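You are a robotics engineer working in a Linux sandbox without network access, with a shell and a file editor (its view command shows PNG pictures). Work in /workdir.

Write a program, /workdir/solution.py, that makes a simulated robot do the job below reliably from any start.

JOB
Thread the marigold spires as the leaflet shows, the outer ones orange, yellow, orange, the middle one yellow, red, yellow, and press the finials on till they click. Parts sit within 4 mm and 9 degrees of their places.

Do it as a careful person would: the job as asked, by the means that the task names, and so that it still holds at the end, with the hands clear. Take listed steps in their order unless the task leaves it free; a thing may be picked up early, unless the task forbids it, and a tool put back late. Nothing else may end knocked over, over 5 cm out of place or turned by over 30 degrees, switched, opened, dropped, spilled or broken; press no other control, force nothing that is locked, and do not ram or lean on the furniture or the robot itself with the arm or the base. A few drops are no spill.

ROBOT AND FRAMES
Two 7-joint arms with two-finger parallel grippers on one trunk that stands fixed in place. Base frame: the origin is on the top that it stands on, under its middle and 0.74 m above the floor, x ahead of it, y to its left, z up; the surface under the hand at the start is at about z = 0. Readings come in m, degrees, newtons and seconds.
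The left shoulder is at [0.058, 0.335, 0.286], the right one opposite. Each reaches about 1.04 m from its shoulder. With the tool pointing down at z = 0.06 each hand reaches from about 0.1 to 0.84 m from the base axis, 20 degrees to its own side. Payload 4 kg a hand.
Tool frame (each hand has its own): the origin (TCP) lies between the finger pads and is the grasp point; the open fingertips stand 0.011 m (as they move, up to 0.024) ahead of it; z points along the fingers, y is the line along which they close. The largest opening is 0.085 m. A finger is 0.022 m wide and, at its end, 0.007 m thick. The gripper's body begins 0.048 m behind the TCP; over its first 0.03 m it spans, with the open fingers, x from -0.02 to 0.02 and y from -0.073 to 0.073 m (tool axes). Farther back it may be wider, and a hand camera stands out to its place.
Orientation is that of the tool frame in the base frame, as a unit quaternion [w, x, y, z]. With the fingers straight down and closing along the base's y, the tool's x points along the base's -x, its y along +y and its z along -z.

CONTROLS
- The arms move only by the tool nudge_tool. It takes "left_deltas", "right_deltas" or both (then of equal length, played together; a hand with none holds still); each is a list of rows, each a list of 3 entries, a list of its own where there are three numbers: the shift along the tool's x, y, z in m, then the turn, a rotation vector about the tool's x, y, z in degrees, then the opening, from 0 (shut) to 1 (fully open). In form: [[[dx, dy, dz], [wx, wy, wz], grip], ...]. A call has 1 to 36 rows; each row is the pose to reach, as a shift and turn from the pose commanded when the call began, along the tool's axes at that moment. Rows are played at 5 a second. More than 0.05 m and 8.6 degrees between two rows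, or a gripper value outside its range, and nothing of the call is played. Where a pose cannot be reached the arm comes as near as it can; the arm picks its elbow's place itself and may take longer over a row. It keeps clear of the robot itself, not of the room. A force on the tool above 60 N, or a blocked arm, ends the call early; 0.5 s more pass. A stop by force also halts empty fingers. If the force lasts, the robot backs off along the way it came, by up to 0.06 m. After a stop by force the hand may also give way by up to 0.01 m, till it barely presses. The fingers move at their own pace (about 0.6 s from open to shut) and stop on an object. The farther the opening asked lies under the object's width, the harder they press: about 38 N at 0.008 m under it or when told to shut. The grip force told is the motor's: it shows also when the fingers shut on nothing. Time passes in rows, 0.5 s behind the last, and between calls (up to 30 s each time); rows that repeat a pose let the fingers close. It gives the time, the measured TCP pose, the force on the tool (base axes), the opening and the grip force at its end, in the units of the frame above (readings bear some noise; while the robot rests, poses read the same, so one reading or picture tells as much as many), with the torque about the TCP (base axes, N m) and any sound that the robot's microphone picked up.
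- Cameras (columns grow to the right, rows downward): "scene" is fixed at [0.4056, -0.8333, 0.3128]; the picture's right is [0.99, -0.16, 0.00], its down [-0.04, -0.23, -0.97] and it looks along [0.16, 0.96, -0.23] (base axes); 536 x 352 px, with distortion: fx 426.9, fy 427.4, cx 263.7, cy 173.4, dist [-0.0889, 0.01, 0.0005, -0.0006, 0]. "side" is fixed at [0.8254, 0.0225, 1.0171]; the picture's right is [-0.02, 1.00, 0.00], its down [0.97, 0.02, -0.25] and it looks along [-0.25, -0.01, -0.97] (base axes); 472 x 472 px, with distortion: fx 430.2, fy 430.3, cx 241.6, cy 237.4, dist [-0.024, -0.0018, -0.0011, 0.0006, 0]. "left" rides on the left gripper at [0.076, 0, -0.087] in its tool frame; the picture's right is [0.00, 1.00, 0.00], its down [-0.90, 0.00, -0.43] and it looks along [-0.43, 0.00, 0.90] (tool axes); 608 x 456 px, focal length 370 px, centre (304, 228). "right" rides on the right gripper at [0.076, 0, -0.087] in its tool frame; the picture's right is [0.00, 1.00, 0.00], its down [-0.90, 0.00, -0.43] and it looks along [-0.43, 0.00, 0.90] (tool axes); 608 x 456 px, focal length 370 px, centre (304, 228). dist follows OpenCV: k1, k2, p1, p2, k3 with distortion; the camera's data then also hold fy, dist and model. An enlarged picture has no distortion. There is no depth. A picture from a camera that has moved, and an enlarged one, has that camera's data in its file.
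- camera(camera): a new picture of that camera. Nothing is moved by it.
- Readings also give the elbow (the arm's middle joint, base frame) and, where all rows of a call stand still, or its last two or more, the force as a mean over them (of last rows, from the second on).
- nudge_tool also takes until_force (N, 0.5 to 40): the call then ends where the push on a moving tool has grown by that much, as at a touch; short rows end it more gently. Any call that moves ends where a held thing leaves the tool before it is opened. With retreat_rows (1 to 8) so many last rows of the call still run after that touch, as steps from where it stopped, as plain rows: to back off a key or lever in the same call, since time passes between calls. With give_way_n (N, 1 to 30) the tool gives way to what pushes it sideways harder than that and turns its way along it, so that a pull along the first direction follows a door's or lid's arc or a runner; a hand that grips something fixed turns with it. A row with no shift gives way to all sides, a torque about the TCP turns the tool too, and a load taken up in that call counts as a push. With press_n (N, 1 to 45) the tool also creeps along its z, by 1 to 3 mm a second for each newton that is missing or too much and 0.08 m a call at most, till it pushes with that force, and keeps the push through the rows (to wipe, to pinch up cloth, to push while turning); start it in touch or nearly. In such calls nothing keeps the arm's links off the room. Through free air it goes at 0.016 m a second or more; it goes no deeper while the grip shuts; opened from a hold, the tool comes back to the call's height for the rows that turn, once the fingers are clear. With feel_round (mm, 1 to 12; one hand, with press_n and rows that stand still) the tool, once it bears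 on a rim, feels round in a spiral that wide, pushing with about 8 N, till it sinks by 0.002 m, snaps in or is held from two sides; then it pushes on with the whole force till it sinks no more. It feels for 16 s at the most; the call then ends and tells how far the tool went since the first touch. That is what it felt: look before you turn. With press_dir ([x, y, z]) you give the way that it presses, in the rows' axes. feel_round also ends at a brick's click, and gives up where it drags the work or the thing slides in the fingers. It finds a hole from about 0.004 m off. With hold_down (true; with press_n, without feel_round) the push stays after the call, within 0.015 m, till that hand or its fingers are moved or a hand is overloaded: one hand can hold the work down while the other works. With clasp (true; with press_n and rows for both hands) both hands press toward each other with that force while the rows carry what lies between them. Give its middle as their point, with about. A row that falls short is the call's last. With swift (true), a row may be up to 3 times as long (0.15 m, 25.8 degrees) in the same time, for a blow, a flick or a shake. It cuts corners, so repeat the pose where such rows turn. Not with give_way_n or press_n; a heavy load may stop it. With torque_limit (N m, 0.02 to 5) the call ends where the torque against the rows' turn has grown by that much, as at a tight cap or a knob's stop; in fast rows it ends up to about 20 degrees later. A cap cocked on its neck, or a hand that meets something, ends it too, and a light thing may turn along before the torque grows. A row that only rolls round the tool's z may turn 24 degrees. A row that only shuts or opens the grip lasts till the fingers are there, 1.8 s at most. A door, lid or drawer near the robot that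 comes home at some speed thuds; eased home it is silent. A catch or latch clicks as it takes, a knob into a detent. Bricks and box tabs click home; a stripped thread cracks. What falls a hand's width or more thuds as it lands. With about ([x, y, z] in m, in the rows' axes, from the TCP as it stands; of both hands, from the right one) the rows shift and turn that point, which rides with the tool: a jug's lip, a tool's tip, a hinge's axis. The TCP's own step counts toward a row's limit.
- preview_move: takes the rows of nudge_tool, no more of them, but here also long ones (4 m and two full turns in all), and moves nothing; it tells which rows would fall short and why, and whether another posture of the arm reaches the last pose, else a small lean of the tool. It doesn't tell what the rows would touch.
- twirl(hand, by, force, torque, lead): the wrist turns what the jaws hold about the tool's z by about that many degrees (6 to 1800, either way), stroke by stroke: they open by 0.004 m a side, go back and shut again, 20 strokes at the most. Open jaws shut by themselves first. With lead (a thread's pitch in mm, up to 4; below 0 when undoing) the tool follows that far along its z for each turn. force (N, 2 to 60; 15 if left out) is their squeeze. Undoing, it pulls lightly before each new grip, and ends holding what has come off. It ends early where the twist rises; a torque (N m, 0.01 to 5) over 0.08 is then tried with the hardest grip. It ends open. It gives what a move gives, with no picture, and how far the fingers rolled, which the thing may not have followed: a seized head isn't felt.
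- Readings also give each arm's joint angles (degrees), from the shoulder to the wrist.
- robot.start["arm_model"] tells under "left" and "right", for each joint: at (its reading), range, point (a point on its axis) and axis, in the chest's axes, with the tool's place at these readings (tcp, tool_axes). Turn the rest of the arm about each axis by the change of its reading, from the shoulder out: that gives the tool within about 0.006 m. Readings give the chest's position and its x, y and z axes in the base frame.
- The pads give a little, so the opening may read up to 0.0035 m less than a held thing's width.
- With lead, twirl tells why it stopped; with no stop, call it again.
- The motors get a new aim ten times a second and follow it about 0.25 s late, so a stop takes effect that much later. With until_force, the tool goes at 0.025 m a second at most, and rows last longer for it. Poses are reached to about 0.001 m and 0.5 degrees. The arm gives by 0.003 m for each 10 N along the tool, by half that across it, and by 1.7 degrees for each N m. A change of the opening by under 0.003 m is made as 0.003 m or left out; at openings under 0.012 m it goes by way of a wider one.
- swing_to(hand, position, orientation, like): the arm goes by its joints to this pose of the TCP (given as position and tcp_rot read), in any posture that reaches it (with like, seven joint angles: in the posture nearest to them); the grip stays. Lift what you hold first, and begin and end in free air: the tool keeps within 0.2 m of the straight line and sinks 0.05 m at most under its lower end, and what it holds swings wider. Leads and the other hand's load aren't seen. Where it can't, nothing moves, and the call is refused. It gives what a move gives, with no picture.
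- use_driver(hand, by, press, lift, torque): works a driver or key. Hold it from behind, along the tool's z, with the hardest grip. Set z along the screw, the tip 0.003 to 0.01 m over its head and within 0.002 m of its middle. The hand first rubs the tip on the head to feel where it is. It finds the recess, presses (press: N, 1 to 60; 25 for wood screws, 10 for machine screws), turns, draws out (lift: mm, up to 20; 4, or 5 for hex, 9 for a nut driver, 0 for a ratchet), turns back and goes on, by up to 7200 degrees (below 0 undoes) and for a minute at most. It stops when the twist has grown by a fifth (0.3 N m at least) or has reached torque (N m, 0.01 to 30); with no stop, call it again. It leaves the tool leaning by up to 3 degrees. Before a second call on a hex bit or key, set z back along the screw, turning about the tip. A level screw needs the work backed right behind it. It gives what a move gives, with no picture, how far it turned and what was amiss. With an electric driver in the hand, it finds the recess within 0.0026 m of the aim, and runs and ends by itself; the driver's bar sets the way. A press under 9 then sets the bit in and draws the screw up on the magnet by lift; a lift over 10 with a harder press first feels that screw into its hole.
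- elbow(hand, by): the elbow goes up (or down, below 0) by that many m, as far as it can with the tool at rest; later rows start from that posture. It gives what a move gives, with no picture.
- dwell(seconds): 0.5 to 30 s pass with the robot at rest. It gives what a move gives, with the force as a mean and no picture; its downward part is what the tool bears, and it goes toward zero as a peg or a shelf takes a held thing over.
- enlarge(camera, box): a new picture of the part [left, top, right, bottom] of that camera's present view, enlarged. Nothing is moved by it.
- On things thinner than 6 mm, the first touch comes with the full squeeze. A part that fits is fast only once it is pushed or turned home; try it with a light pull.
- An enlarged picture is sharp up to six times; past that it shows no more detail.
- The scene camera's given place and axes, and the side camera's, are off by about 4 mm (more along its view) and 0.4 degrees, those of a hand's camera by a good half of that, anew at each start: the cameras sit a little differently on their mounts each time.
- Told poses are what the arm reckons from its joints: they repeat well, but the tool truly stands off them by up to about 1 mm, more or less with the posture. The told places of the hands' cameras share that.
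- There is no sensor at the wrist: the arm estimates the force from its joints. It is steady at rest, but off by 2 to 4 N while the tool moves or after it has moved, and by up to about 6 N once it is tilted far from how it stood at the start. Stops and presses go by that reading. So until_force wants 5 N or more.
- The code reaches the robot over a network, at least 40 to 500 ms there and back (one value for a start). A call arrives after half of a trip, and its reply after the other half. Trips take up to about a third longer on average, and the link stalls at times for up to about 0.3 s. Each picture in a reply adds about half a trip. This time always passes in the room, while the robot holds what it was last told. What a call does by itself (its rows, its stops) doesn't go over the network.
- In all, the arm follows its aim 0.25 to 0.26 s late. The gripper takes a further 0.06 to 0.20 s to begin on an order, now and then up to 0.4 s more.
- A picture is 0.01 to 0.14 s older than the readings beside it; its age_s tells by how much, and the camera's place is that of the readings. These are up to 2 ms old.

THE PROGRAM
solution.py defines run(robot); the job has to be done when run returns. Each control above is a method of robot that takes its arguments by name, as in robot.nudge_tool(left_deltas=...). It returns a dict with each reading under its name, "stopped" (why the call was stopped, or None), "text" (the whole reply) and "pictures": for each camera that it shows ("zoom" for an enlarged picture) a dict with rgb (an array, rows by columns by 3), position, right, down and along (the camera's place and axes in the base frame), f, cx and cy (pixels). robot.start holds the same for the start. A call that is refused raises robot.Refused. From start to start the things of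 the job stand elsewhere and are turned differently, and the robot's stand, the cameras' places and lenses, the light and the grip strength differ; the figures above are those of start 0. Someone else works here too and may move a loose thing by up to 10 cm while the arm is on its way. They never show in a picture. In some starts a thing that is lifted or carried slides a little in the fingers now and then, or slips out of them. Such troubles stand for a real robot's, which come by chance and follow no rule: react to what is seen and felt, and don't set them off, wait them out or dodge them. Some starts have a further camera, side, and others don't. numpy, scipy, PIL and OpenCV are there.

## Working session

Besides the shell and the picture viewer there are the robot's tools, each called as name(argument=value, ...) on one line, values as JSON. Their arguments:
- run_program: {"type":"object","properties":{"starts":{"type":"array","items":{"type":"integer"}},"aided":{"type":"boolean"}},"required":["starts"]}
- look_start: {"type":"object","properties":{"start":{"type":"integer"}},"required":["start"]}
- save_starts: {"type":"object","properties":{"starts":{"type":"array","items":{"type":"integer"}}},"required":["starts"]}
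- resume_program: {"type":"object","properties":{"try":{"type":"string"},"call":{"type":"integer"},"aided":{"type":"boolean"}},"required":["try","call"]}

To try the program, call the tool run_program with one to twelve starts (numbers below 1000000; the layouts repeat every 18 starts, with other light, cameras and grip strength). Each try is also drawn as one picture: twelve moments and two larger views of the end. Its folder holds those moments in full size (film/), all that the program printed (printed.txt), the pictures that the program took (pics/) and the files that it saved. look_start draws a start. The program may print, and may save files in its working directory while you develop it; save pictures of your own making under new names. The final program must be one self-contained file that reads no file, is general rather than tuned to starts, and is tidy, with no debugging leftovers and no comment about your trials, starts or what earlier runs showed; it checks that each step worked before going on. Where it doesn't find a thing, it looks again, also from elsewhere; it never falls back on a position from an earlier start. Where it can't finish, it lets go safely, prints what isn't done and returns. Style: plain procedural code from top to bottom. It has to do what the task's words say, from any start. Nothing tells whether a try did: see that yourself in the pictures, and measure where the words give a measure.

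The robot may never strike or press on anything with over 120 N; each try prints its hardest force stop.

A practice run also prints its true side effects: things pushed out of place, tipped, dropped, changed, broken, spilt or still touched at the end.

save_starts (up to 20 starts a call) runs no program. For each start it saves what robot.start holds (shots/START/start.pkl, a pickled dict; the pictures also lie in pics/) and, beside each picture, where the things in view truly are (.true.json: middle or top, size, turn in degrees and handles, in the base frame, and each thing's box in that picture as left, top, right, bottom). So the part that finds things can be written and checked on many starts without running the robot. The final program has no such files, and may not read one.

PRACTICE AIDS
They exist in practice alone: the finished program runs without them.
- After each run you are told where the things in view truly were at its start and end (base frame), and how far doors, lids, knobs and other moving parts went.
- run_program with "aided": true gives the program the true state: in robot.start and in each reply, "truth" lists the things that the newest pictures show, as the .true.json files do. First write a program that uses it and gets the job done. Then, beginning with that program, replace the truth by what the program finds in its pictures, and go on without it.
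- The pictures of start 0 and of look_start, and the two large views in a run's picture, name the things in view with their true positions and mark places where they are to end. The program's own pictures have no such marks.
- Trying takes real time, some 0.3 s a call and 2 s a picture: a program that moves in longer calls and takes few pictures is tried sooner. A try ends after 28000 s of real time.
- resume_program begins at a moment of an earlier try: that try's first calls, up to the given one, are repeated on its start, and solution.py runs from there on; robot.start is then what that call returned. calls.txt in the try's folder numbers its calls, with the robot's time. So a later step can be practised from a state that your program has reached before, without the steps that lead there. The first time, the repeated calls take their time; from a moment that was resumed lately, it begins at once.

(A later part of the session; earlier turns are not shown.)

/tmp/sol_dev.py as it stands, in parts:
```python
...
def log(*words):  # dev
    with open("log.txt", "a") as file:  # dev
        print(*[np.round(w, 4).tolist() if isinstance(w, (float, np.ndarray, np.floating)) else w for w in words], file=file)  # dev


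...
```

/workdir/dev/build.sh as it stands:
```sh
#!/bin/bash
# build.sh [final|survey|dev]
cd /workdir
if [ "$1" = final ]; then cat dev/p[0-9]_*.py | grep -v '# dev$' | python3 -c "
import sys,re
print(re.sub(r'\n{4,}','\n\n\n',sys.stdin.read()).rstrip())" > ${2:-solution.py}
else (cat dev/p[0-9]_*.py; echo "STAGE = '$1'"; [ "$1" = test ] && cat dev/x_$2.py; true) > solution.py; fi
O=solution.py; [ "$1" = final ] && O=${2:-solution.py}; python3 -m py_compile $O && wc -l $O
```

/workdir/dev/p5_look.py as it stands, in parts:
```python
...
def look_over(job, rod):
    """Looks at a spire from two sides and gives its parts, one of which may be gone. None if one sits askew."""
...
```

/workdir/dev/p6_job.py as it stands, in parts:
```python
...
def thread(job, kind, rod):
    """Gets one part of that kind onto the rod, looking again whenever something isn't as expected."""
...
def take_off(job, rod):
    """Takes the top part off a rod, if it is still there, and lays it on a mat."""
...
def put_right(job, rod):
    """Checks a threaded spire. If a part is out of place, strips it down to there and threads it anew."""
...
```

```bash
cd /workdir; cat dev/p4_move.py dev/p5_look.py
```

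```text
# ---------------------------------------------------------------- moving and looking

def pose_of(job, hand):
    w, x, y, z = job.reading[hand + "_tcp_rot"]
    return np.array(job.reading[hand + "_position"]), Rotation.from_quat([x, y, z, w]).as_matrix()


def rows_for(job, hand, poses):
    place, axes = pose_of(job, hand)
    return [[((position - place) @ axes).tolist(),
             Rotation.from_matrix(axes.T @ rotation).as_rotvec(degrees=True).tolist(), job.grip[hand]]
            for position, rotation in poses]


def notes(job):  # dev
    return [line[:110] for line in job.reading["text"].split("\n") if not line.startswith(("left_", "right_", "chest", "time", "hardest press")) and "joints allow" not in line] or ""  # dev


def move(job, ways, **guard):
    """Takes each hand named along its poses. False if the robot stopped or fell short."""
    count = max(len(poses) for poses in ways.values())
    for first in range(0, count, 22):
        picks = range(first, min(first + 22, count))
        piece = {hand: [poses[min(i, len(poses) - 1)] for i in picks] for hand, poses in ways.items()}
        job.reading = job.robot.nudge_tool(
            **{hand + "_deltas": rows_for(job, hand, poses) for hand, poses in piece.items()}, **guard)
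        job.heard += str(job.reading.get("heard", ""))
        for hand, poses in piece.items():  # dev
            log("move", hand, len(poses), poses[-1][0], "err", ((pose_of(job, hand)[0] - poses[-1][0]) * 1000).round(1), round(turn_between(pose_of(job, hand)[1], poses[-1][1]), 1), "F", job.reading[hand + "_ft_force"], job.reading[hand + "_opening"], job.reading[hand + "_finger_force"], np.round(job.reading[hand + "_joint angles"]).astype(int), "eo=%.2f" % np.linalg.norm(job.reading[hand + "_elbow"] - arm_at(hand, joints_for(hand, [pose_of(job, hand)]))[3][0]), notes(job), "t=%.0f" % job.reading["time"])  # dev
        if job.reading["stopped"] or any(np.linalg.norm(pose_of(job, hand)[0] - poses[-1][0]) > 0.005
                                         or turn_between(pose_of(job, hand)[1], poses[-1][1]) > 2
                                         for hand, poses in piece.items()):
            return False
    return True


def go(job, hand, goal, step=0.03, **guard):
    """A straight move that settles at its end."""
    return move(job, {hand: sweep(pose_of(job, hand), goal, step=step) + [goal]}, **guard)


def feel_to(job, hand, goal):
    """A slow straight move that ends at a touch; False if it did."""
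    return move(job, {hand: sweep(pose_of(job, hand), goal, step=0.005)}, until_force=6.5)


def set_fingers(job, hand, opening):
    job.grip[hand] = opening
    move(job, {hand: [pose_of(job, hand)] * 4})


def joints_of(job, hand):
    return np.array(job.reading[hand + "_joint angles"])


def swing(job, hand, joints):
    """Moves the arm by its joints to this posture, a wide swing in stages. False if the robot wouldn't."""
    start = joints_of(job, hand)
    stages = np.linspace(start, joints, 2 + int(np.abs(joints - start)[:6].max() / 60))[1:]
    for like, place, rotation in zip(stages, *arm_at(hand, stages)[:2]):
        x, y, z, w = Rotation.from_matrix(rotation).as_quat().tolist()
        before, t0 = joints_of(job, hand), job.reading["time"]  # dev
        try:
            job.reading = job.robot.swing_to(hand=hand, position=place.tolist(), orientation=[w, x, y, z],
                                             like=like.tolist())
        except job.robot.Refused:
            log("REFUSED", hand, place, like.round())  # dev
            return False
        log("swing", hand, place, "err", ((pose_of(job, hand)[0] - place) * 1000).round(1), "dq", (like - before).round().astype(int), "off", (joints_of(job, hand) - like).round().astype(int), "dt=%.1f" % (job.reading["time"] - t0), notes(job), "t=%.0f" % job.reading["time"])  # dev
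        if job.reading["stopped"]:
            return False
    return True


def swing_over(job, hand, goal, ignore):
    """Lifts the hand into free air and swings it to over the goal, with the elbow up. False if it can't."""
    ends = [[(length, pose, joints_for(hand, [pose])[0]) for length, pose in perches(job, hand, end, ignore)]
            for end in (pose_of(job, hand), goal)]
    pairs = sorted(itertools.product(*ends), key=lambda pair: pair[0][0] + pair[1][0])
    for most_risk in (0, 1):
        for (_, perch, first), (_, _, last) in pairs:
            if perch[0][2] > pose_of(job, hand)[0][2] - 0.005 and swing_risk(job, hand, first, last) <= most_risk:
                if np.linalg.norm(perch[0] - pose_of(job, hand)[0]) > 0.005:
                    if not move(job, {hand: sweep(pose_of(job, hand), perch)}):
                        return False
                if swing_risk(job, hand, joints_of(job, hand), last) <= most_risk:
                    log("swing risk", most_risk) if most_risk else None  # dev
                    return swing(job, hand, last)
    return False


def withdraw(job, hand, goal):
    """Swings the hand to a pose in free air; where no way is known, it goes straight up first."""
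    if job.leaflet is not None and swing_over(job, hand, goal, None):
        return True
    log("withdraw straight up") if job.leaflet else None  # dev
    here = pose_of(job, hand)
    go(job, hand, shifted(here, max(0.41 - here[0][2], 0) * UP), step=0.044)
    return swing(job, hand, joints_for(hand, [goal])[0])


def travel(job, hand, goal, ignore=None, then=()):
    """Goes to the goal by a free way, if the arm can reach it and the poses after it.

    The last stretch is straight; beside the spires it is slow and stops at a touch.
    Gives None where the goal is out of reach, else whether the hand arrived.
    """
    here = pose_of(job, hand)
    if (np.linalg.norm(goal[0] - here[0]) > 0.12 or turn_between(here[1], goal[1]) > 25
            or not line_is_free(job, hand, here, goal, ignore)):
        roomy = np.array([0.42, 0.2, 0.36]) * SIDES[hand], pointing_down(180)
        if not (swing_over(job, hand, goal, ignore) or not job.reading["stopped"]
                and withdraw(job, hand, roomy) and swing_over(job, hand, goal, ignore)):
            log("no way", hand, goal[0])  # dev
            return False if job.reading["stopped"] else None
    way = sweep(pose_of(job, hand), goal) + [goal]
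    verdict = job.robot.preview_move(**{hand + "_deltas": rows_for(job, hand, way + list(then))})["text"]
    if "every row is in reach" not in verdict:
        log("preview", hand, goal[0], verdict[:300])  # dev
        return None
    free = len(np.trim_zeros(~near_spires(job, hand, joints_for(hand, way)), "b"))
    return move(job, {hand: way[:free]}) and move(job, {hand: way[free:]}, until_force=15)


def travel_to_any(job, hand, options, ignore=None):
    """Travels to the first pose of the first option that can be reached. Gives that option on arrival."""
    for poses in options[:6]:
        arrived = travel(job, hand, poses[0], ignore, poses[1:])
        if arrived is not None:
            return poses if arrived else None
    return None


def survey_pose(hand, place, variant=0):
    """A pose of the survey; later variants look from a little elsewhere."""
    sign = (0, 1, -1)[variant % 3]
    position = (np.array(place[:3]) + sign * np.array([-0.02, 0.015, 0])) * SIDES[hand]
    return position, pointing_down(180 + 25 * sign, place[3])


def rest(job, hand):
    """Takes the hand up and aside."""
    goal = survey_pose(hand, SURVEY[0])
    if np.linalg.norm(pose_of(job, hand)[0] - goal[0]) > 0.02 or turn_between(pose_of(job, hand)[1], goal[1]) > 5:
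        withdraw(job, hand, goal)


def take_turn(job, hand):
    """Makes this the working hand and gets the other one out of its way."""
    if job.hand not in (None, hand):
        rest(job, job.hand)
    job.hand = hand


def developed(job, hand, pic):
    """The picture with its colours balanced and its camera's place corrected."""
    pic = dict(pic, **{key: np.array(pic[key]) for key in ("position", "right", "down", "along")})
    pic["axes"] = np.column_stack([pic["right"], pic["down"], pic["along"]])
    pic["position"] = pic["position"] + pic["axes"] @ job.camera_error.get(hand, np.zeros(3))
    pic["image"] = (pic["rgb"] * job.gains[hand]).astype(np.float32)
    return pic


def close_up(job, hand, point, field):
    """An enlarged picture of that width of field around the point."""
    place, axes = pose_of(job, hand)
    lens = job.lenses[hand]
    centre = project(lens, (point - place) @ axes)
    size = np.array(lens["rgb"].shape[1::-1])
    half = size / 2 * np.clip(field / pixel_size(lens, (point - place) @ axes) / size[0], 1 / 6, 1)
    centre = np.clip(centre, half, size - half)
    frame = np.round([*(centre - half), *(centre + half)]).astype(int).tolist()
    reply = job.robot.enlarge(camera=hand, box=frame)
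    job.truth = reply.get("truth")  # dev
    return developed(job, hand, reply["pictures"]["zoom"])


def lens_in_tool(job, hand):
    """The hand camera's data in tool axes."""
    place, axes = pose_of(job, hand)
    pic = job.robot.start["pictures"][hand]
    return dict(pic, position=(pic["position"] - place) @ axes,
                **{key: pic[key] @ axes for key in ("right", "down", "along")})


# ---------------------------------------------------------------- finding things

def survey(job):
    """Looks the bench over from above and notes the plinth, the mats, the leaflet and the loose parts."""
    if job.hand is not None:
        rest(job, job.hand)
    job.grip = dict.fromkeys(HANDS, 1.0)
    shots = {hand: [] for hand in HANDS}
    for place in SURVEY[1:] + SURVEY[:1]:
        poses = {hand: survey_pose(hand, place, job.surveys * (place != SURVEY[0])) for hand in HANDS}
        move(job, {hand: sweep(pose_of(job, hand), poses[hand]) + [poses[hand]] for hand in HANDS})
        for hand in HANDS:
            shots[hand].append(job.robot.camera(camera=hand)["pictures"][hand])
    job.surveys += 1
    job.gains = job.gains or {hand: colour_gains(shots[hand]) for hand in HANDS}
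    pics = [developed(job, hand, pic) for hand in HANDS for pic in shots[hand]]
    plinth = spot_plinth(pics)
    if plinth is not None:
        note_plinth(job, plinth)
    if job.plinth is not None:
        job.leaflet = spot_leaflet(pics, job.plinth) or job.leaflet
    if job.leaflet is not None:
        job.mats = max(spot_mats(pics), job.mats, key=len)
        job.parts = spot_parts(pics, job.leaflet, job.rods)
    log("survey", [(part["kind"], part["foot"][:2].round(3).tolist(), round(float(part["score"]), 2)) for part in job.parts])  # dev


def note_plinth(job, plinth):
    """Takes over the plinth's place. The rods keep their order; slack is how far off a rod may be found."""
    lengthwise = plinth["axes"][:, 0]
    if job.plinth is not None and lengthwise @ (job.rods[2]["tip"] - job.rods[0]["tip"]) < 0:
        lengthwise = -lengthwise
    job.plinth, job.plinth_moved = plinth, False
    for step, rod in zip((-1, 0, 1), job.rods):
        rod.update(tip=plinth["centre"] * [1, 1, 0] + step * ROD_PITCH * lengthwise + ROD_TIP * UP, slack=0.015)


def sight_rod(job, hand, rod):
    """Two planes through the camera and the rod's tip, each as (picture, normal); none if it isn't seen."""
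    pic = close_up(job, hand, rod["tip"], 0.06)
    tip = rod_in(pic, rod["tip"], np.clip(ROD_TIP - stack_top(rod) - 0.001, 0.008, 0.025))
    if tip is None:
        return []
    direction = unit(tip - pic["position"])
    level = unit(np.cross(direction, UP))
    return [(pic, level), (pic, np.cross(direction, level))]


def locate_rod(rod, planes):
    """Moves the rod to where the planes of two sightings meet.

    False where they don't, or do so well off its noted place: that may be a neighbour on a plinth that was moved.
    """
    system = np.array([[*normal, normal @ pic["position"]] for pic, normal in planes]) * [[1], [0.4], [1], [0.4]]
    tip = np.linalg.lstsq(system[:, :3], system[:, 3], rcond=None)[0]
    log("rod", tip, "moved", (tip - rod["tip"]) * 1000, "miss", np.abs(system @ [*tip, -1]) * 1000)  # dev
    if np.abs(system @ [*tip, -1]).max() > 0.0008:
        # Brass behind the tip can hide its end; the shaft then has to stand just where it was noted.
        return np.abs(system[::2] @ [*rod["tip"], -1]).max() < 0.0006
    if np.linalg.norm(tip - rod["tip"]) > rod["slack"]:
        return False
    rod.update(tip=np.array([*tip[:2], ROD_TIP]), slack=0.007)
    return True


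def calibrate(job, hand):
    """Sights a rod from all round: that gives its place and how far the hand's camera sits off its told one."""
    rod = job.rods[2 if "finial" in job.rods[1]["parts"] else 1]
    facing = azimuth(SHOULDER * SIDES[hand] - rod["tip"])
    views = np.array(list(itertools.product(range(-135, 136, 15), (10, 0, -20, -40), (0.085, 0.13))))
    rotations = np.array([pointing_down(facing + yaw, lean) for yaw, lean, _ in views])
    rows, used = [], np.zeros(len(views))
    for yaw, side in ((-110, 0.06), (-55, -0.06), (0, 0.06), (55, -0.06), (110, 0.06)):
        poses = [(rod["tip"] - rotation @ [0, side, far], rotation) for rotation, far in zip(rotations, views[:, 2])]
        costs = awkwardness(job, hand, poses, job.grip[hand]) + used + np.abs(views - [yaw, 10, 0]) @ [0.04, 0.05, 30]
        options = [[poses[i]] for i in np.argsort(costs) if np.isfinite(costs[i])]
        planes = travel_to_any(job, hand, options[::2]) and sight_rod(job, hand, rod) or []
        rows += [[*normal[:2], *(-normal @ pic["axes"]), normal @ (pic["position"] - ROD_TIP * UP)]
                 for pic, normal in planes]
        used += 4 * (turn_between(pose_of(job, hand)[1], rotations) < 25)
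    while len(rows) >= 8:
        system = np.vstack([rows, 0.05 * np.eye(6)[2:5]])
        answer = np.linalg.lstsq(system[:, :5], system[:, 5], rcond=None)[0]
        misses = np.abs(np.array(rows) @ [*answer, -1])
        log("calibrate", hand, len(rows), answer[:2], "shift", (answer[:2] - rod["tip"][:2]) * 1000, answer[2:] * 1000, "miss", misses.max() * 1000)  # dev
        if misses.max() < 0.0007:
            job.camera_error[hand] = answer[2:]
            shift = np.array([*answer[:2], ROD_TIP]) - rod["tip"]
            for other in job.rods:
                other.update(tip=other["tip"] + shift, slack=0.01)
            return True
        rows.pop(misses.argmax())
    return False


def shows_colour(pic, part):
    """Whether the picture has the part's own colour where its petals or leaves should be."""
    shape = SHAPES[part["kind"]]
    toward = unit(pic["position"] - middle(part))
    pixels = project(pic, rings_of([(0.55 * shape["radius"], 0), (0.7 * shape["radius"], 0)], middle(part), toward)[0])
    share = sample(paints(pic)[part["kind"]].astype(np.float32), pixels[None]).mean()
    log("   colour %.2f" % share)  # dev
    return share > 0.42


def lies_of(kind):
    """The directions that the axis of a loose part may have."""
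    if kind == "finial":
        return [heading(yaw, tilt) for yaw in range(0, 360, 20) for tilt in (87, 114, 62)] + [UP]
    counts = {0: 1, 20: 6, 43: 12, 67: 15, 90: 18, 113: 15, 136: 12, 160: 6, 180: 1}
    return [heading(360 * step / count, tilt) for tilt, count in counts.items() for step in range(count)]


def measure(job, hand, part, known):
    """The part with its pose as a close-up shows it, or None. Unless known, it may lie any way.

    A hub seen edge-on can't be measured; there a part of known pose only has to show its colour.
    """
    kind, centre, half = part["kind"], middle(part), SHAPES[part["kind"]]["height"] / 2
    if kind == "finial" and not known:
        centre = centre * [1, 1, 0] + 0.018 * UP
    pic = close_up(job, hand, centre, 0.085 if known else 0.11)
    guesses = [(centre - half * axis, axis) for axis in [part["axis"]] + ([] if known else lies_of(kind))
               if kind == "finial" or abs(unit(pic["position"] - centre) @ axis) > 0.2]
    if not guesses:
        log("   fit skipped")  # dev
        return part if shows_colour(pic, part) else None
    fit = fit_part(pic, kind, guesses, 0.01 if known else 0.022, 6 if known else 15)
    if fit is None:
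        return None
    seen = dict(part, measured=True, **fit)
    log("measure", part["kind"], middle(seen), "tilt %.1f az %.0f" % (angle(seen["axis"], UP), azimuth(seen["axis"])), "truth", min([(round(1000 * float(np.linalg.norm(t["centre"] - middle(seen))), 1), ((middle(seen) - t["centre"]) * 1000).round(1).tolist(), t["tilt"]) for t in job.truth or []], default=""))  # dev
    likely = np.linalg.norm(middle(seen) - centre) < 0.04 and middle(seen)[2] > 0.002
    return seen if likely and (kind == "finial" or shows_colour(pic, seen)) else None


def measure_lying(job, hand, part, known):
    """Renews a loose part's pose from a close-up; a slight tilt is taken for flat. False if it isn't there."""
    seen = measure(job, hand, part, known)
    if seen is None:
        return False
    if angle(seen["axis"], UP) < 7:
        shown_at = SHAPES[part["kind"]]["outline"][:, 1].mean()
        seen.update(foot=seen["foot"] + shown_at * (seen["axis"] - UP), axis=UP)
    part.update(seen)
    return True


def measure_held(job, hand):
    """Renews the held part's pose in the fingers from a close-up."""
    pose = pose_of(job, hand)
    seen = measure(job, hand, in_base(job.held, pose), True) or measure(job, hand, in_base(job.held, pose), False)
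    if seen is not None:
        job.held = in_tool(seen, pose)
        log("held", job.held["foot"] * 1000, job.held["axis"])  # dev
    return seen is not None


def inspect(job, part):
    """Brings a camera near the part and measures it, and with it any finial beside it.

    A hub that doesn't show is looked for from other sides.
    """
    opening, views = SHAPES[part["kind"]]["open"], list(itertools.product(range(0, 360, 15), (0, 22, -22, -42)))
    rotations = np.array([pointing_down(yaw, lean) for yaw, lean in views])
    poses = [(middle(part) - 0.12 * rotation[:, 2], rotation) for rotation in rotations]
    eyes = unit(rotations @ (job.lenses["left"]["position"] - [0, 0, 0.12]))
    costs = {hand: awkwardness(job, hand, poses, opening) + np.abs(views)[:, 1] / 10 + 4 * (eyes[:, 2] > 0.98)
             + turn_between(pose_of(job, hand)[1], rotations) / 150 for hand in HANDS}
    for _ in range(5):
        hand = min(HANDS, key=lambda hand: costs[hand].min() + 2 * (hand != job.hand))
        if not np.isfinite(costs[hand].min()) or not get_ready(job, hand):
            return False
        job.grip[hand] = opening
        options = [[poses[i]] for i in np.argsort(costs[hand])[:12:2] if np.isfinite(costs[hand][i])]
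        if not travel_to_any(job, hand, options):
            costs[hand][np.argsort(costs[hand])[:24]] = np.inf
            continue
        for other in job.parts:
            if other["kind"] == "finial" and other is not part and not other.get("measured"):
                if np.linalg.norm(other["foot"] - part["foot"]) < 0.08:
                    measure_lying(job, hand, other, False)
        if measure_lying(job, hand, part, False):
            return True
        if part["kind"] == "finial" or not shows_colour(close_up(job, hand, middle(part), 0.11), part):
            return False
        eye = eyes[turn_between(pose_of(job, hand)[1], rotations).argmin()]
        costs = {hand: costs[hand] + np.maximum(70 - angle(eyes, eye), 0) / 3 for hand in HANDS}
    return False


def shows_stack(pics, rod, stack):
    """Whether each marigold of that stack shows its colour all along the near side of its girth."""
    steps = np.linspace(-0.006, 0.006, 9)
    feet = rod["tip"] * [1, 1, 0] + np.array(list(itertools.product(steps, steps, [PLINTH[2]])))
    tops, shares = np.cumsum([SHAPES[kind]["height"] for kind in stack]), [np.ones(len(feet))]
    for pic in pics:
        masks, spokes = paints(pic), heading(azimuth(pic["position"] - rod["tip"]) + np.arange(-105, 106, 5))
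        for kind, top in zip(stack, tops):
            if kind != "leaf":
                girth = feet[:, None] + (top - MARIGOLD["height"] / 2) * UP + MARIGOLD["girth"][0] * spokes
                shares.append(sample(masks[kind].astype(np.float32), project(pic, girth)).mean(axis=1))
    log("   stack", stack, np.array(shares)[1:, np.min(shares, axis=0).argmax()].round(2), (feet[np.min(shares, axis=0).argmax()] - rod["tip"])[:2] * 1000)  # dev
    return np.min(shares, axis=0).max() > 0.75


def look_over(job, rod):
    """Looks at a spire from two sides and gives its parts, one of which may be gone. None if one sits askew."""
    hand, centre, parts, pics = job.hand, rod["tip"] - 0.06 * UP, rod["parts"], []
    yaws = azimuth(job.plinth["axes"][:, 1]) + np.add.outer([0, 180], np.arange(-50, 51, 10)).ravel()
    rotations = pointing_down(yaws, 30)
    poses = [(centre - 0.15 * rotation[:, 2], rotation) for rotation in rotations]
    costs = awkwardness(job, hand, poses, job.grip[hand]) + turn_between(pose_of(job, hand)[1], rotations) / 150
    for _ in range(2):
        if travel_to_any(job, hand, [[poses[i]] for i in np.argsort(costs) if np.isfinite(costs[i])]):
            pics.append(close_up(job, hand, centre, 0.17))
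            log("   fit none: spire picture")  # dev
            costs += 8 * np.abs(rotations[:, :, 1] @ pose_of(job, hand)[1][:, 1])
    stacks = [parts] + [parts[:i] + parts[i + 1:] for i in range(len(parts) - 1)]
    return next((stack for stack in stacks if shows_stack(pics, rod, stack)), None)


def get_ready(job, hand):
    take_turn(job, hand)
    return hand in job.camera_error or calibrate(job, hand)
```

```bash
cd /workdir; cat dev/p6_job.py; cat dev/t8.py dev/t7.py; cat dev/x_drop.py; cat dev/ed.py; cat dev/rep.py
```

```text
# ---------------------------------------------------------------- the job

def pinching(job, hand):
    """Whether something holds the fingers apart."""
    spare = job.reading[hand + "_opening"] - job.grip[hand] * FULL_OPENING
    return spare > 0.002 and job.reading[hand + "_finger_force"] > 4


def still_holding(job):
    """Whether the part is still in the fingers; forgets it if not."""
    if job.held is not None and not pinching(job, job.hand):
        log("LOST")  # dev
        job.held = None
    return job.held is not None


def let_go(job):
    if job.held is not None:
        opening, job.held = job.held["grip"]["open"], None
        set_fingers(job, job.hand, opening)


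def approach(job, part, rod):
    """Brings open fingers to just short of the part. Gives the grasp, or None."""
    for _ in range(3):
        options, grasp = grasps(job, part, rod) + rough_grasps(job, part), None
        by_hand = [cheapest(option for option in options if option["hand"] == hand)[:10:2] for hand in HANDS]
        for option in cheapest(by_hand[0] + by_hand[1]):
            if not get_ready(job, option["hand"]):
                return None
            job.grip[job.hand] = option["grip"]["open"]
            arrived = travel(job, job.hand, backed_off(option["pose"]),
                             then=[option["pose"], lifted(job, part, option["pose"])])
            if arrived is not None:
                grasp = option if arrived else None
                break
        before = dict(part)
        if grasp is None or not measure_lying(job, job.hand, part, True):
            return None
        log("grasp", grasp["hand"], "slant", grasp["slant"], "then", grasp["then"], "cost", grasp["cost"], "z", grasp["pose"][1][:, 2], "x", grasp["pose"][1][:, 0])  # dev
        grip = part["grip"] = grasp["grip"]
        poses, bites = grasp_poses(job, part, grip, (align(before["axis"], part["axis"]) @ grasp["pose"][1])[None])
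        enough = bites[0] > grip["least_bite"] - (0.0011 if grasp["then"] == "rod" else 1)
        roomy = np.isfinite(awkwardness(job, job.hand, poses, grip["open"], part)[0])
        if enough and roomy and angle(before["axis"], part["axis"]) < 10:
            return dict(grasp, pose=poses[0])
    return None


def close_on(job, hand, part, pose):
    """Goes in round the part and shuts the fingers on it. If that fails, they open and draw back."""
    if not go(job, hand, backed_off(pose, 0.035)):
        return False
    feel_to(job, hand, pose)
    seen = np.linalg.norm(pose_of(job, hand)[0] - pose[0]) < 0.003 and measure(job, hand, part, True)
    if seen and np.linalg.norm(middle(seen) - middle(part)) < 0.006:
        set_fingers(job, hand, part["grip"]["shut"])
        if pinching(job, hand):
            return True
        set_fingers(job, hand, part["grip"]["open"])
    go(job, hand, backed_off(pose))
    return False


def pick_up(job, part, pose):
    """Grips the part in this pose and lifts it."""
    hand = job.hand
    if not close_on(job, hand, part, pose):
        return False
    job.held = dict(in_tool(part, pose_of(job, hand)), taken_in=pose)
    job.parts = [other for other in job.parts if other is not part]
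    go(job, hand, lifted(job, part, pose_of(job, hand)))
    if still_holding(job):
        return True
    set_fingers(job, hand, part["grip"]["open"])
    go(job, hand, backed_off(pose_of(job, hand)))
    return False


def hand_over(job):
    """Passes a part that is held from below to the other hand, which takes it from above."""
    giver, taker = sorted(HANDS, key=lambda hand: hand != job.hand)
    giving, axes = meeting(job, giver, taker)
    job.grip[taker], passed = job.held["grip"]["open"], False
    if (travel(job, giver, backed_off(giving, 0.07)) and travel(job, taker, backed_off((MEETING, axes), 0.14))
            and go(job, giver, giving) and go(job, taker, backed_off((MEETING, axes), 0.08))
            and still_holding(job) and measure_held(job, giver)):
        part = measure(job, taker, in_base(job.held, pose_of(job, giver)), True)
        if part is not None:
            poses, _ = grasp_poses(job, part, part["grip"], (align(-axes[:, 2], part["axis"]) @ axes)[None])
            passed = close_on(job, taker, part, poses[0])
    if passed:
        let_go(job)
        job.hand, job.held = taker, in_tool(part, pose_of(job, taker))
        go(job, giver, backed_off(pose_of(job, giver), 0.12))
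    rest(job, giver if passed else taker)
    log("handover", passed)  # dev
    return passed and still_holding(job)


def sink_to(job, pose):
    """Feels down to about this pose, past chance stops. False if something stays in the way."""
    for _ in range(4):
        feel_to(job, job.hand, pose)
        if pose_of(job, job.hand)[0][2] < pose[0][2] + 0.01:
            return True
    return False


def lay_down(job, rod):
    """Lays the held part on a mat, or else back where it was, to be taken anew. False if that didn't work."""
    hand = job.hand
    for attempt in range(4):
        if not still_holding(job):
            break
        back = job.held["taken_in"]
        options = layings(job, rod)[attempt:] if attempt < 2 else [[shifted(back, 0.04 * UP), back]]
        poses = travel_to_any(job, hand, options)
        if poses and still_holding(job) and sink_to(job, poses[1]):
            part = in_base(job.held, pose_of(job, hand))
            let_go(job)
            go(job, hand, backed_off(pose_of(job, hand)))
            job.parts.append(dict(kind=part["kind"], foot=middle(part) * [1, 1, 0] + MAT[2] * UP, axis=UP, score=2))
            return True
    return False


def line_up(job, rod):
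    """Measures the held part and the rod and brings the bore just over the tip. Gives the pose to let go in."""
    hand = job.hand
    options = sorted(placings(job, hand, job.held, rod),
                     key=lambda option: option[0] + turn_between(pose_of(job, hand)[1], option[1]) / 150
                     + 5 * sum(turn_between(failed, option[1]) < 25 for failed in rod["failed"]))
    poses = travel_to_any(job, hand, [rod_poses(job.held, rod, rotation) for _, rotation in options], rod)
    if not (still_holding(job) and poses and measure_held(job, hand)):
        return None
    rotation, poses = poses[0][1], rod_poses(job.held, rod, poses[0][1])
    if turn_between(rotation, poses[0][1]) > 12:
        return None
    rod["failed"].append(rotation)
    first = sight_rod(job, hand, rod)
    second = go(job, hand, poses[1], until_force=15) and sight_rod(job, hand, rod)
    if not (first and second and locate_rod(rod, first + second)):
        job.plinth_moved = bool(first) == bool(second)
        return None
    for _ in range(4):
        here, (over, last) = pose_of(job, hand), rod_poses(job.held, rod, rotation)[2:]
        if np.linalg.norm(over[0] - here[0]) < 0.0012 and turn_between(over[1], here[1]) < 1.2:
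            return last if move(job, {hand: [over]}) else None
        level = shifted(over, max(here[0][2] - over[0][2], 0) * UP)
        move(job, {hand: sweep(here, level, step=0.03) + sweep(level, over, step=0.015) + [over]})
        if not (still_holding(job) and measure_held(job, hand)):
            return None
    return None


def lower(job, rod, last):
    """Lowers the held part over the rod; False, and back above it, unless the tip has gone into the bore."""
    hand, start = job.hand, pose_of(job, job.hand)
    least_depth = 0.0035 if job.held["kind"] == "finial" else 0.012
    for _ in range(3):
        if feel_to(job, hand, last) or not still_holding(job):
            return True
        depth = rod["tip"][2] - in_base(job.held, pose_of(job, hand))["foot"][2]
        log("stopped at depth", depth * 1000)  # dev
        if job.held["kind"] == "finial" or depth < 0.003:
            break
    if depth < least_depth:
        go(job, hand, shifted(start, 0.01 * UP))
    return depth >= least_depth


def clicked(job):
    return "snap" in job.heard or "click" in job.heard


def press(job, most_force):
    """Presses straight down in short steps till there is a click, that force is reached or the hand sinks too far.

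    The arm gives under the load, so each step makes up for its sideways drift; the last move takes the load off.
    """
    hand = job.hand
    start, force = pose_of(job, hand)[0], job.reading[hand + "_ft_force"][2]
    commanded = start
    for _ in range(22):
        here = pose_of(job, hand)
        if clicked(job) or job.reading[hand + "_ft_force"][2] - force > most_force or here[0][2] < start[2] - 0.008:
            break
        step = np.append(start[:2] - here[0][:2], -0.002)
        move(job, {hand: [shifted(here, step)] * 2})
        commanded = commanded + step
    here = pose_of(job, hand)
    move(job, {hand: sweep(here, shifted(here, here[0] - commanded))})


def press_with_palm(job, rod):
    """Presses a finial that sits on its rod home with the palm of the open hand."""
    hand = job.hand
    job.grip[hand] = 1.0
    options = [[(rod["tip"] + rise * UP, rotation) for rise in (0.07, -0.025)]
               for rotation in pointing_down(np.arange(0, 360, 10))]
    costs = [awkwardness(job, hand, poses, 1.0, rod).max() for poses in options]
    poses = travel_to_any(job, hand, [options[i] for i in np.argsort(costs) if np.isfinite(costs[i])])
    if poses:
        if not feel_to(job, hand, poses[1]):
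            press(job, 48)
        go(job, hand, poses[0])


def sits_on(job, rod, kind):
    """Draws the open hand back and looks whether a part of that kind sits on top of the spire."""
    hand, here = job.hand, pose_of(job, job.hand)
    seated = dict(kind=kind, foot=rod["tip"] * [1, 1, 0] + stack_top(rod) * UP, axis=UP)
    if kind != "finial":
        go(job, hand, shifted(here, max(ROD_TIP + 0.05 - here[0][2], 0) * UP))
        return shows_colour(close_up(job, hand, middle(seated), 0.1), seated)
    go(job, hand, backed_off(here))
    seen = measure(job, hand, seated, True)
    return seen is not None and np.linalg.norm(middle(seen) - middle(seated)) < 0.012


def put_on(job, rod):
    """Puts the held part on the rod and checks it there. If that fails, the part may still be held."""
    hand, kind = job.hand, job.held["kind"]
    for _ in range(5):
        last, job.heard = line_up(job, rod), ""
        if last is not None and lower(job, rod, last):
            if kind == "finial" and still_holding(job):
                press(job, 42)
            job.held = None
        if job.plinth_moved or not still_holding(job):
            break
    if still_holding(job) or np.linalg.norm(pose_of(job, hand)[0] - rod["tip"]) > 0.055:
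        return False
    set_fingers(job, hand, SHAPES[kind]["open"])
    if not sits_on(job, rod, kind):
        return False
    for _ in range(2):
        if kind == "finial" and not clicked(job):
            press_with_palm(job, rod)
    rod.update(parts=rod["parts"] + [kind], clicked=kind == "finial" and clicked(job), failed=[])
    return True


def troubles_near(job, part):
    return [failed for place, failed in job.troubles if np.linalg.norm((place - middle(part))[:2]) < 0.02]


def thread(job, kind, rod):
    """Gets one part of that kind onto the rod, looking again whenever something isn't as expected."""
    for _ in range(12):
        parts = [part for part in job.parts if part["kind"] == kind]
        if parts:
            part = max(parts, key=lambda part: part["score"] - len(troubles_near(job, part)))
            log("=== ", kind, "rod", rod["tip"], "from", part["foot"])  # dev
            part["failed"] = [rotation for rotation in troubles_near(job, part) if rotation is not None]
            grasp = inspect(job, part) and approach(job, part, rod)
            then = grasp and pick_up(job, part, grasp["pose"]) and grasp["then"]
            if (then == "rod" or then == "hand" and hand_over(job)) and put_on(job, rod):
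                return
            if then != "mat":
                job.troubles.append((middle(part), grasp["pose"][1] if grasp else None))
            if lay_down(job, rod) and not job.plinth_moved:
                continue
            if still_holding(job):
                raise Stuck(f"no place to lay down a part ({kind})")
        survey(job)
    raise Stuck(f"no part ({kind}) could be got onto its rod")


def take_off(job, rod):
    """Takes the top part off a rod, if it is still there, and lays it on a mat."""
    parts, rod["parts"] = rod["parts"], rod["parts"][:-1]
    part = dict(kind=parts[-1], foot=rod["tip"] * [1, 1, 0] + stack_top(rod) * UP, axis=UP)
    log("=== take off", part["kind"], part["foot"])  # dev
    if inspect(job, part):
        grasp = approach(job, part, rod)
        if not (grasp and pick_up(job, part, grasp["pose"])):
            rod["parts"] = parts
        elif not lay_down(job, rod) and still_holding(job):
            raise Stuck(f"no place to lay down a part ({part['kind']})")


def put_right(job, rod):
    """Checks a threaded spire. If a part is out of place, strips it down to there and threads it anew."""
    wanted = rod["parts"]
    for attempt in range(8):
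        shown = look_over(job, rod)
        if shown is not None:
            rod["parts"] = shown
            if shown == wanted[:len(shown)]:
                break
        if attempt == 0:
            survey(job)  # it may only be that the plinth was moved
        else:
            take_off(job, rod)
    else:
        raise Stuck("a spire could not be put right")
    if rod["parts"] != wanted:
        survey(job)
    for kind in wanted[len(rod["parts"]):]:
        thread(job, kind, rod)


def run(robot):
    job = SimpleNamespace(
        robot=robot, reading=robot.start, heard="", hand=None, held=None, grip=dict.fromkeys(HANDS, 1.0),
        gains={}, camera_error={}, surveys=0, troubles=[], plinth=None, leaflet=None, mats=[], parts=[],
        rods=[dict(tip=None, parts=[], clicked=False, failed=[]) for _ in range(3)], plinth_moved=False)
    job.lenses = {hand: lens_in_tool(job, hand) for hand in HANDS}
    try:
        for hand in HANDS:
            rest(job, hand)
        while job.leaflet is None:
            if job.surveys == 3:
                raise Stuck("the plinth or the leaflet was not found")
            survey(job)
        if STAGE == "survey": return  # dev
        for hand in HANDS:
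            get_ready(job, hand)
        if STAGE == "test" and not test(job): return  # dev
        for layer in LAYERS:
            if STAGE == "leaves" and layer[0] != "leaf": raise Stuck("stage")  # dev
            for kind, rod in zip(layer, job.rods):
                if kind == "finial":
                    put_right(job, rod)
                thread(job, kind, rod)
    except (Stuck, robot.Refused) as reason:
        print("Stopped:", reason)
    if job.hand is not None:
        if not lay_down(job, job.rods[1]) and still_holding(job):
            here = pose_of(job, job.hand)
            sink_to(job, shifted(here, (0.03 - here[0][2]) * UP))
            let_go(job)
        rest(job, job.hand)
    for number, rod in enumerate(job.rods):
        missing = [layer[number] for layer in LAYERS[len(rod["parts"]):]]
        if missing or not rod["clicked"]:
            print(f"Not done on rod {number + 1}:", ", ".join(missing) or "no click was heard from the finial")
    print("end t=%.0f surveys %d troubles %d" % (job.reading["time"], job.surveys, len(job.troubles)))  # dev
# dry run of the planning on all layouts with a mock robot
from t7 import *
import sys,collections
C=collections.Counter();rng=np.random.default_rng(int(sys.argv[1]))
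def mlog(*a):
    if a[0] in('no way','layings','swing risk'): C[a[0]]+=1
    if a[0]=='calibrate': C['cal%d'%a[2]]+=1
    if a[0]=='grasp': C['%s%d'%(a[5],a[3])]+=1
    if a[0] in('handover','withdraw straight up'): C[str(a)]+=1
lib.log=mlog
def move(job,ways,**g):
    for h,p in ways.items():
        if p:
            C['rows']+=len(p)
            if g.get('until_force')==15: C['guard_m']+=round(float(np.linalg.norm(np.diff([pose_of(job,h)[0]]+[q[0] for q in p],axis=0),axis=1).sum()),2)
            setpose(job,h,p[-1])
    return True
lib.move=move
def swing(job,h,q):
    C['swing']+=1+int(np.abs(q-joints_of(job,h))[:6].max()/60);a=arm_at(h,q[None]);setpose(job,h,(a[0][0],a[1][0]));return True
lib.swing=swing
def sight_rod(job,h,rod):
    p,R=pose_of(job,h);A=R@np.array([[0,1,0],[-.9,0,-.43],[-.43,0,.9]]).T;e=p+R@[.076,0,-.087]
    pic=dict(position=e,axes=A);d=unit(rod['tip']-e);l=unit(np.cross(d,UP));return [(pic,l),(pic,np.cross(d,l))]
lib.sight_rod=sight_rod
def measure(job,h,part,known):
    if part['kind']=='finial' and not known and not part.get('measured'):
        ax=job.laid if part.get('score')==2 else heading(rng.uniform(0,360),87);return dict(part,measured=True,axis=ax,foot=part['foot']+.011*UP-ax*.021)
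    if not known and not part.get('measured') and part.get('score')!=2 and len(sys.argv[1])>2 and rng.random()<.3:
        t=180 if part['kind']=='leaf' else rng.choice([43,90,113,135,180]);ax=heading(rng.uniform(0,360),t);hh=SHAPES[part['kind']]['height']/2
        return dict(part,measured=True,axis=ax,foot=part['foot']+(hh if t==180 else .0215 if t in(90,113) else .0195)*UP-ax*hh)
    return dict(part,measured=True)
lib.measure=measure;lib.pinching=lambda job,h:True;lib.sits_on=lambda *a:True
lib.press=lambda job,f:setattr(job,'heard','snap')
olg=lib.let_go
def let_go(job):
    job.laid=in_base(job.held,pose_of(job,job.hand))['axis'];olg(job)
lib.let_go=let_go
def survey(job): C['survey']+=1;rest(job,job.hand)
lib.survey=survey
for s in map(int,sys.argv[2:]) if sys.argv[2:] else range(18):
    C.clear();job=mk(s);job.robot=SimpleNamespace(preview_move=lambda **k:dict(text='every row is in reach'));job.camera_error={};job.lenses={h:dict(position=np.array([.076,0,-.087])) for h in HANDS};job.troubles=[];job.heard='';t=time.time()
    try:
        for h in HANDS: get_ready(job,h)
        for layer in LAYERS:
            for kind,rod in zip(layer,job.rods): thread(job,kind,rod)
    except Stuck as e: print('STUCK',e)
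    print(s,'%.0fs'%(time.time()-t),len(job.troubles),{k:round(v,2) for k,v in sorted(C.items())},flush=True)
from lib import *
import lib,pickle,time,copy
J=pickle.load(open('/workdir/dev/jobs.pkl','rb'))
def mk(s):
    job=SimpleNamespace(**copy.deepcopy(J[s]));job.reading={};note_plinth(job,job.plinth)
    for h in HANDS: setpose(job,h,survey_pose(h,SURVEY[0]))
    return job
def setpose(job,h,p):
    x,y,z,w=Rotation.from_matrix(p[1]).as_quat();job.reading[h+'_position']=p[0];job.reading[h+'_tcp_rot']=[w,x,y,z];job.reading[h+'_joint angles']=joints_for(h,[p])[0];job.reading['stopped']=None
if __name__=='__main__':
    job=mk(1);note_plinth(job,box(np.array([.4802,-.1212,.014]),turn(UP,66),PLINTH));job.hand='right'
    job.parts=[p for p in job.parts if p['kind']=='finial' and np.linalg.norm(p['foot'][:2]-[.6075,-.345])>.02]
    for r in job.rods: r['parts']=['leaf','orange','yellow','orange']
    part=dict(kind='finial',foot=np.array([0.592, -0.3481, 0.0219]),axis=unit(np.array([0.8707, 0.1255, -0.4755])),measured=True);job.parts.append(part)
    t=time.time();G=grasps(job,part,job.rods[0]);print(time.time()-t)
    for g in G[:12]: print(round(g['cost'],2),g['hand'],g['slant'],g['direct'],g['pose'][1][:,2])
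    for slant in (60,72,84,96,108,120,132):
        R=align(UP,part['axis'])@pointing_down(azimuth(part['axis'])+np.arange(0,360,7.5),slant);R=R[(R[:,2,2]<-.6)&(abs(R[:,2,1])<.2)]
        if not len(R): continue
        poses,b=grasp_poses(job,part,R);print(slant,b,[ (clearance(job,'right',[p,backed_off(p)],.42,part).round(3),arm_posture('right',[p,backed_off(p),shifted(p,.04*UP)])[0].round(2)) for p in poses])
    g=G[0];job.held=in_tool(part,g['pose']);job.parts.pop();t=time.time();Ls=layings(job,job.rods[0]);print(len(Ls),time.time()-t)


def test(job):
    import json
    rng = np.random.default_rng(int(job.parts[0]["foot"][0] * 1e4))
    todo = [p for p in job.parts if p["kind"] == "leaf"] + [p for p in job.parts if p["kind"] in ("orange", "red", "yellow")]
    for part in todo:
        grasp = inspect(job, part) and approach(job, part, job.rods[1])
        if not (grasp and grip(job, part, grasp["pose"])):
            continue
        here = pose_of(job, job.hand)
        lean, z = rng.choice([0, -15, -30, -60]), rng.uniform(0.12, 0.24)
        yaw = azimuth(here[1][:, 0])
        place = here[0] * [1, 1, 0] + z * UP
        ok = travel(job, job.hand, (place, pointing_down(yaw + 180, lean)))
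        let_go(job)
        job.robot.dwell(seconds=3)
        pic = job.robot.camera(camera="scene")
        log("DROP", part["kind"], place, "lean", lean, ok, [(t["name"][:6], np.round(t["centre"], 3).tolist(), t["tilt"]) for t in pic["truth"] if abs(t["tilt"]) > 25 and "finial" not in t["name"]])
    survey(job)
    truth = job.robot.camera(camera="scene")["truth"]
    json.dump(truth, open("truth.json", "w"), default=lambda a: a.tolist())
    for t in truth:
        if t["tilt"] > 25 and "finial" not in t["name"] and t["centre"][2] > -0.01:
            part = dict(kind="leaf" if "leaf" in t["name"] else t["name"].split()[0], foot=np.array(t["centre"]) * [1, 1, 0] + MAT[2] * UP, axis=UP)
            log("LOOK", t["name"], t["centre"], t["tilt"])
            inspect(job, part)
    rest(job, job.hand)
def sub(path, old, new, count=1):
    s = open(path).read()
    assert s.count(old) >= 1, (path, old)
    open(path, 'w').write(s.replace(old, new, count))
def between(path, start, end, new):
    s = open(path).read()
    i = s.index(start); j = s.index(end, i) if end else len(s)
    open(path, 'w').write(s[:i] + new + s[j:])
H,P1,P2,P3,P4,P5,P6=['/workdir/dev/'+n for n in 'p0_head.py p1_fit.py p2_bench.py p3_plan.py p4_move.py p5_look.py p6_job.py'.split()]
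import sys,glob,re,numpy as np,collections
for d in sorted(glob.glob(f'/workdir/runs/{sys.argv[1]}_*'),key=lambda d:int(d.split('start')[1])):
    L=open(d+'/log.txt').read().split('\n');C=collections.Counter();E=collections.defaultdict(list);ag=collections.defaultdict(list);k=None
    for i,l in enumerate(L):
        for key in ('===','LOST','preview','no way','survey','layings','REFUSED','swing risk','stopped at depth','rod ','withdraw','handover'):
            if l.startswith(key): C[key.strip()]+=1
        if l.startswith('grasp') and 'then rod' not in l: C['indirect']+=1
        if l.startswith('move') and ('snap' in l or 'click' in l): C['snap']+=1
        if l.startswith('move') and 'thud' in l: C['thud']+=1
        m=re.match(r'measure (\w+) .* truth \(([\d.]+),',l)
        if m:
            k='mari' if m[1] in('orange','yellow','red') else m[1]
            E[k].append(float(m[2]))
        m=re.match(r'   fit .* agree ([\d.]+)',l)
        if m: ag['a'].append(float(m[1]))
    print(d.split('/')[-1],dict(C),{k:'%.1f/%.1f'%(np.median(v),max(v)) for k,v in E.items()},'agree',np.sort(ag['a'])[:3],[l.split('] [')[1] for l in L if l.startswith('calibrate')])
```

```bash
cd /workdir/dev; nproc; (timeout 500 python3 t8.py 1 0 1 2 > /tmp/a.txt 2>&1 &) ; timeout 500 python3 t8.py 101 3 4 13; sleep 5; cat /tmp/a.txt
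```

```text
2
3 20s 0 {"('handover', True)": 3, 'cal10': 2, 'guard_m': 2.15, 'hand180': 3, 'no way': 1, 'rod-24': 1, 'rod0': 6, 'rod12': 2, 'rod72': 1, 'rod84': 2, 'rows': 991, 'swing': 86}
4 24s 0 {'cal10': 2, 'guard_m': 2.7, 'layings': 2, 'mat-36': 1, 'mat48': 1, 'rod-24': 1, 'rod0': 8, 'rod12': 3, 'rod48': 1, 'rod60': 2, 'rows': 1000, 'swing': 66}
13 36s 0 {"('handover', True)": 1, 'cal10': 2, 'guard_m': 3.23, 'hand-156': 1, 'layings': 4, 'mat-60': 1, 'mat-84': 1, 'mat48': 1, 'mat84': 1, 'rod0': 7, 'rod12': 3, 'rod24': 1, 'rod48': 1, 'rod60': 2, 'rows': 1142, 'swing': 82}
0 18s 0 {'cal10': 2, 'guard_m': 1.93, 'rod-12': 1, 'rod0': 8, 'rod12': 2, 'rod24': 1, 'rod48': 2, 'rod60': 1, 'rows': 878, 'swing': 63}
1 19s 0 {'cal10': 2, 'guard_m': 1.97, 'rod0': 12, 'rod48': 1, 'rod60': 1, 'rod72': 1, 'rows': 874, 'swing': 55}
2 20s 0 {'cal10': 2, 'guard_m': 1.86, 'no way': 2, 'rod0': 10, 'rod12': 2, 'rod48': 1, 'rod60': 1, 'rod72': 1, 'rows': 875, 'swing': 63}
```

```bash
cd /workdir; cat > dev/x_repair.py <<'EOF'


def test(job):
    rod = job.rods[0]
    for kind in ("leaf", "orange", "orange"):
        thread(job, kind, rod)
    rod["parts"] = ["leaf", "orange", "yellow", "orange"]
    log("=== PUT RIGHT")
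    put_right(job, rod)
    log("=== CHECK", look_over(job, rod))
    rod = job.rods[1]
    for kind in ("leaf", "yellow", "red"):
        thread(job, kind, rod)
    log("=== CHECK", look_over(job, rod))
    for _ in range(3):
        take_off(job, rod)
        log("=== AFTER", rod["parts"])
    return False
EOF
dev/build.sh test repair
```

```text
1648 solution.py
```

run_program(starts=[36,41], aided=true)

```text
start 36: the program ran to its end; ended at 737 s after 452 calls; force stops 0; side effects: none; picture: runs/030_start36/film.png
truly, at the start (base frame, m): teak plinth middle [0.487, 0.048, 0.075], turned 97.0 degrees; leaf ring middle [0.309, -0.185, 0.016], turned 81.0 degrees; leaf ring middle [0.478, -0.229, 0.016], turned -139.0 degrees; leaf ring middle [0.271, -0.092, 0.014], turned -61.0 degrees; orange silk marigold middle [0.725, 0.098, 0.024], turned 128.0 degrees; yellow silk marigold middle [0.851, 0.197, 0.024], turned 168.0 degrees; orange silk marigold middle [0.788, 0.147, 0.024], turned -152.0 degrees; yellow silk marigold middle [0.801, 0.26, 0.024], turned -112.0 degrees; red silk marigold middle [0.752, 0.323, 0.024], turned -72.0 degrees; yellow silk marigold middle [0.626, 0.224, 0.024], turned -32.0 degrees; orange silk marigold middle [0.676, 0.161, 0.024], turned 8.0 degrees; yellow silk marigold middle [0.689, 0.273, 0.024], turned 48.0 degrees; orange silk marigold middle [0.738, 0.21, 0.024], turned 88.0 degrees; brass finial middle [0.314, -0.289, 0.018], turned -161.0 degrees; brass finial middle [0.409, -0.254, 0.018], turned 133.0 degrees; brass finial middle [0.452, -0.156, 0.018], turned -109.0 degrees
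truly, at the end (base frame, m): teak plinth middle [0.487, 0.048, 0.075], turned 97.0 degrees; leaf ring middle [0.487, 0.048, 0.036], turned 140.0 degrees; leaf ring middle [0.496, -0.037, 0.036], turned -146.0 degrees; leaf ring middle [0.271, -0.092, 0.014], turned -61.0 degrees; orange silk marigold middle [0.243, -0.201, 0.024], turned -35.0 degrees; yellow silk marigold middle [0.497, -0.036, 0.092], turned 170.0 degrees; orange silk marigold middle [0.497, -0.037, 0.124], turned 164.0 degrees; yellow silk marigold middle [0.801, 0.26, 0.024], turned -112.0 degrees; red silk marigold middle [0.35, -0.083, 0.024], turned -80.0 degrees; yellow silk marigold middle [0.487, 0.049, 0.06], turned -28.0 degrees; orange silk marigold middle [0.497, -0.037, 0.06], turned -7.0 degrees; yellow silk marigold middle [0.689, 0.273, 0.024], turned 48.0 degrees; orange silk marigold middle [0.738, 0.21, 0.024], turned 88.0 degrees; brass finial middle [0.314, -0.289, 0.018], turned -161.0 degrees; brass finial middle [0.409, -0.254, 0.018], turned 133.0 degrees; brass finial middle [0.452, -0.156, 0.018], turned -109.0 degrees

start 41: the program ran to its end; ended at 777 s after 500 calls; force stops 0; side effects: none; picture: runs/030_start41/film.png
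truly, at the start (base frame, m): teak plinth middle [0.503, 0.013, 0.075], turned 122.0 degrees; leaf ring middle [0.478, -0.277, 0.008], turned 142.0 degrees; leaf ring middle [0.314, -0.288, 0.016], turned 70.0 degrees; leaf ring middle [0.195, -0.187, 0.016], turned 163.0 degrees; orange silk marigold middle [0.755, 0.093, 0.024], turned 147.0 degrees; yellow silk marigold middle [0.842, 0.227, 0.024], turned -173.0 degrees; orange silk marigold middle [0.798, 0.16, 0.024], turned -133.0 degrees; yellow silk marigold middle [0.775, 0.27, 0.024], turned -93.0 degrees; red silk marigold middle [0.726, 0.342, 0.024], turned 78.0 degrees; yellow silk marigold middle [0.621, 0.18, 0.024], turned -13.0 degrees; orange silk marigold middle [0.688, 0.136, 0.024], turned 27.0 degrees; yellow silk marigold middle [0.664, 0.247, 0.024], turned 67.0 degrees; orange silk marigold middle [0.731, 0.203, 0.024], turned 107.0 degrees; brass finial middle [0.371, -0.299, 0.019], turned 148.0 degrees; brass finial middle [0.349, -0.203, 0.019], turned 178.0 degrees; brass finial middle [0.395, -0.132, 0.019], turned -22.0 degrees
truly, at the end (base frame, m): teak plinth middle [0.503, 0.013, 0.075], turned 122.0 degrees; leaf ring middle [0.478, -0.277, 0.008], turned 142.0 degrees; leaf ring middle [0.548, -0.059, 0.036], turned 47.0 degrees; leaf ring middle [0.503, 0.014, 0.036], turned -122.0 degrees; orange silk marigold middle [0.755, 0.093, 0.024], turned 147.0 degrees; yellow silk marigold middle [0.842, 0.227, 0.024], turned -173.0 degrees; orange silk marigold middle [0.548, -0.06, 0.06], turned -127.0 degrees; yellow silk marigold middle [0.547, -0.059, 0.092], turned -180.0 degrees; red silk marigold middle [0.271, -0.112, 0.024], turned 67.0 degrees; yellow silk marigold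 middle [0.618, 0.181, 0.024], turned 109.0 degrees; orange silk marigold middle [0.547, -0.059, 0.124], turned 3.0 degrees; yellow silk marigold middle [0.664, 0.247, 0.024], turned 67.0 degrees; orange silk marigold middle [0.731, 0.203, 0.024], turned 107.0 degrees; brass finial middle [0.373, -0.297, 0.018], turned 71.0 degrees; brass finial middle [0.349, -0.2, 0.018], turned 101.0 degrees; brass finial middle [0.396, -0.129, 0.018], turned 55.0 degrees
```

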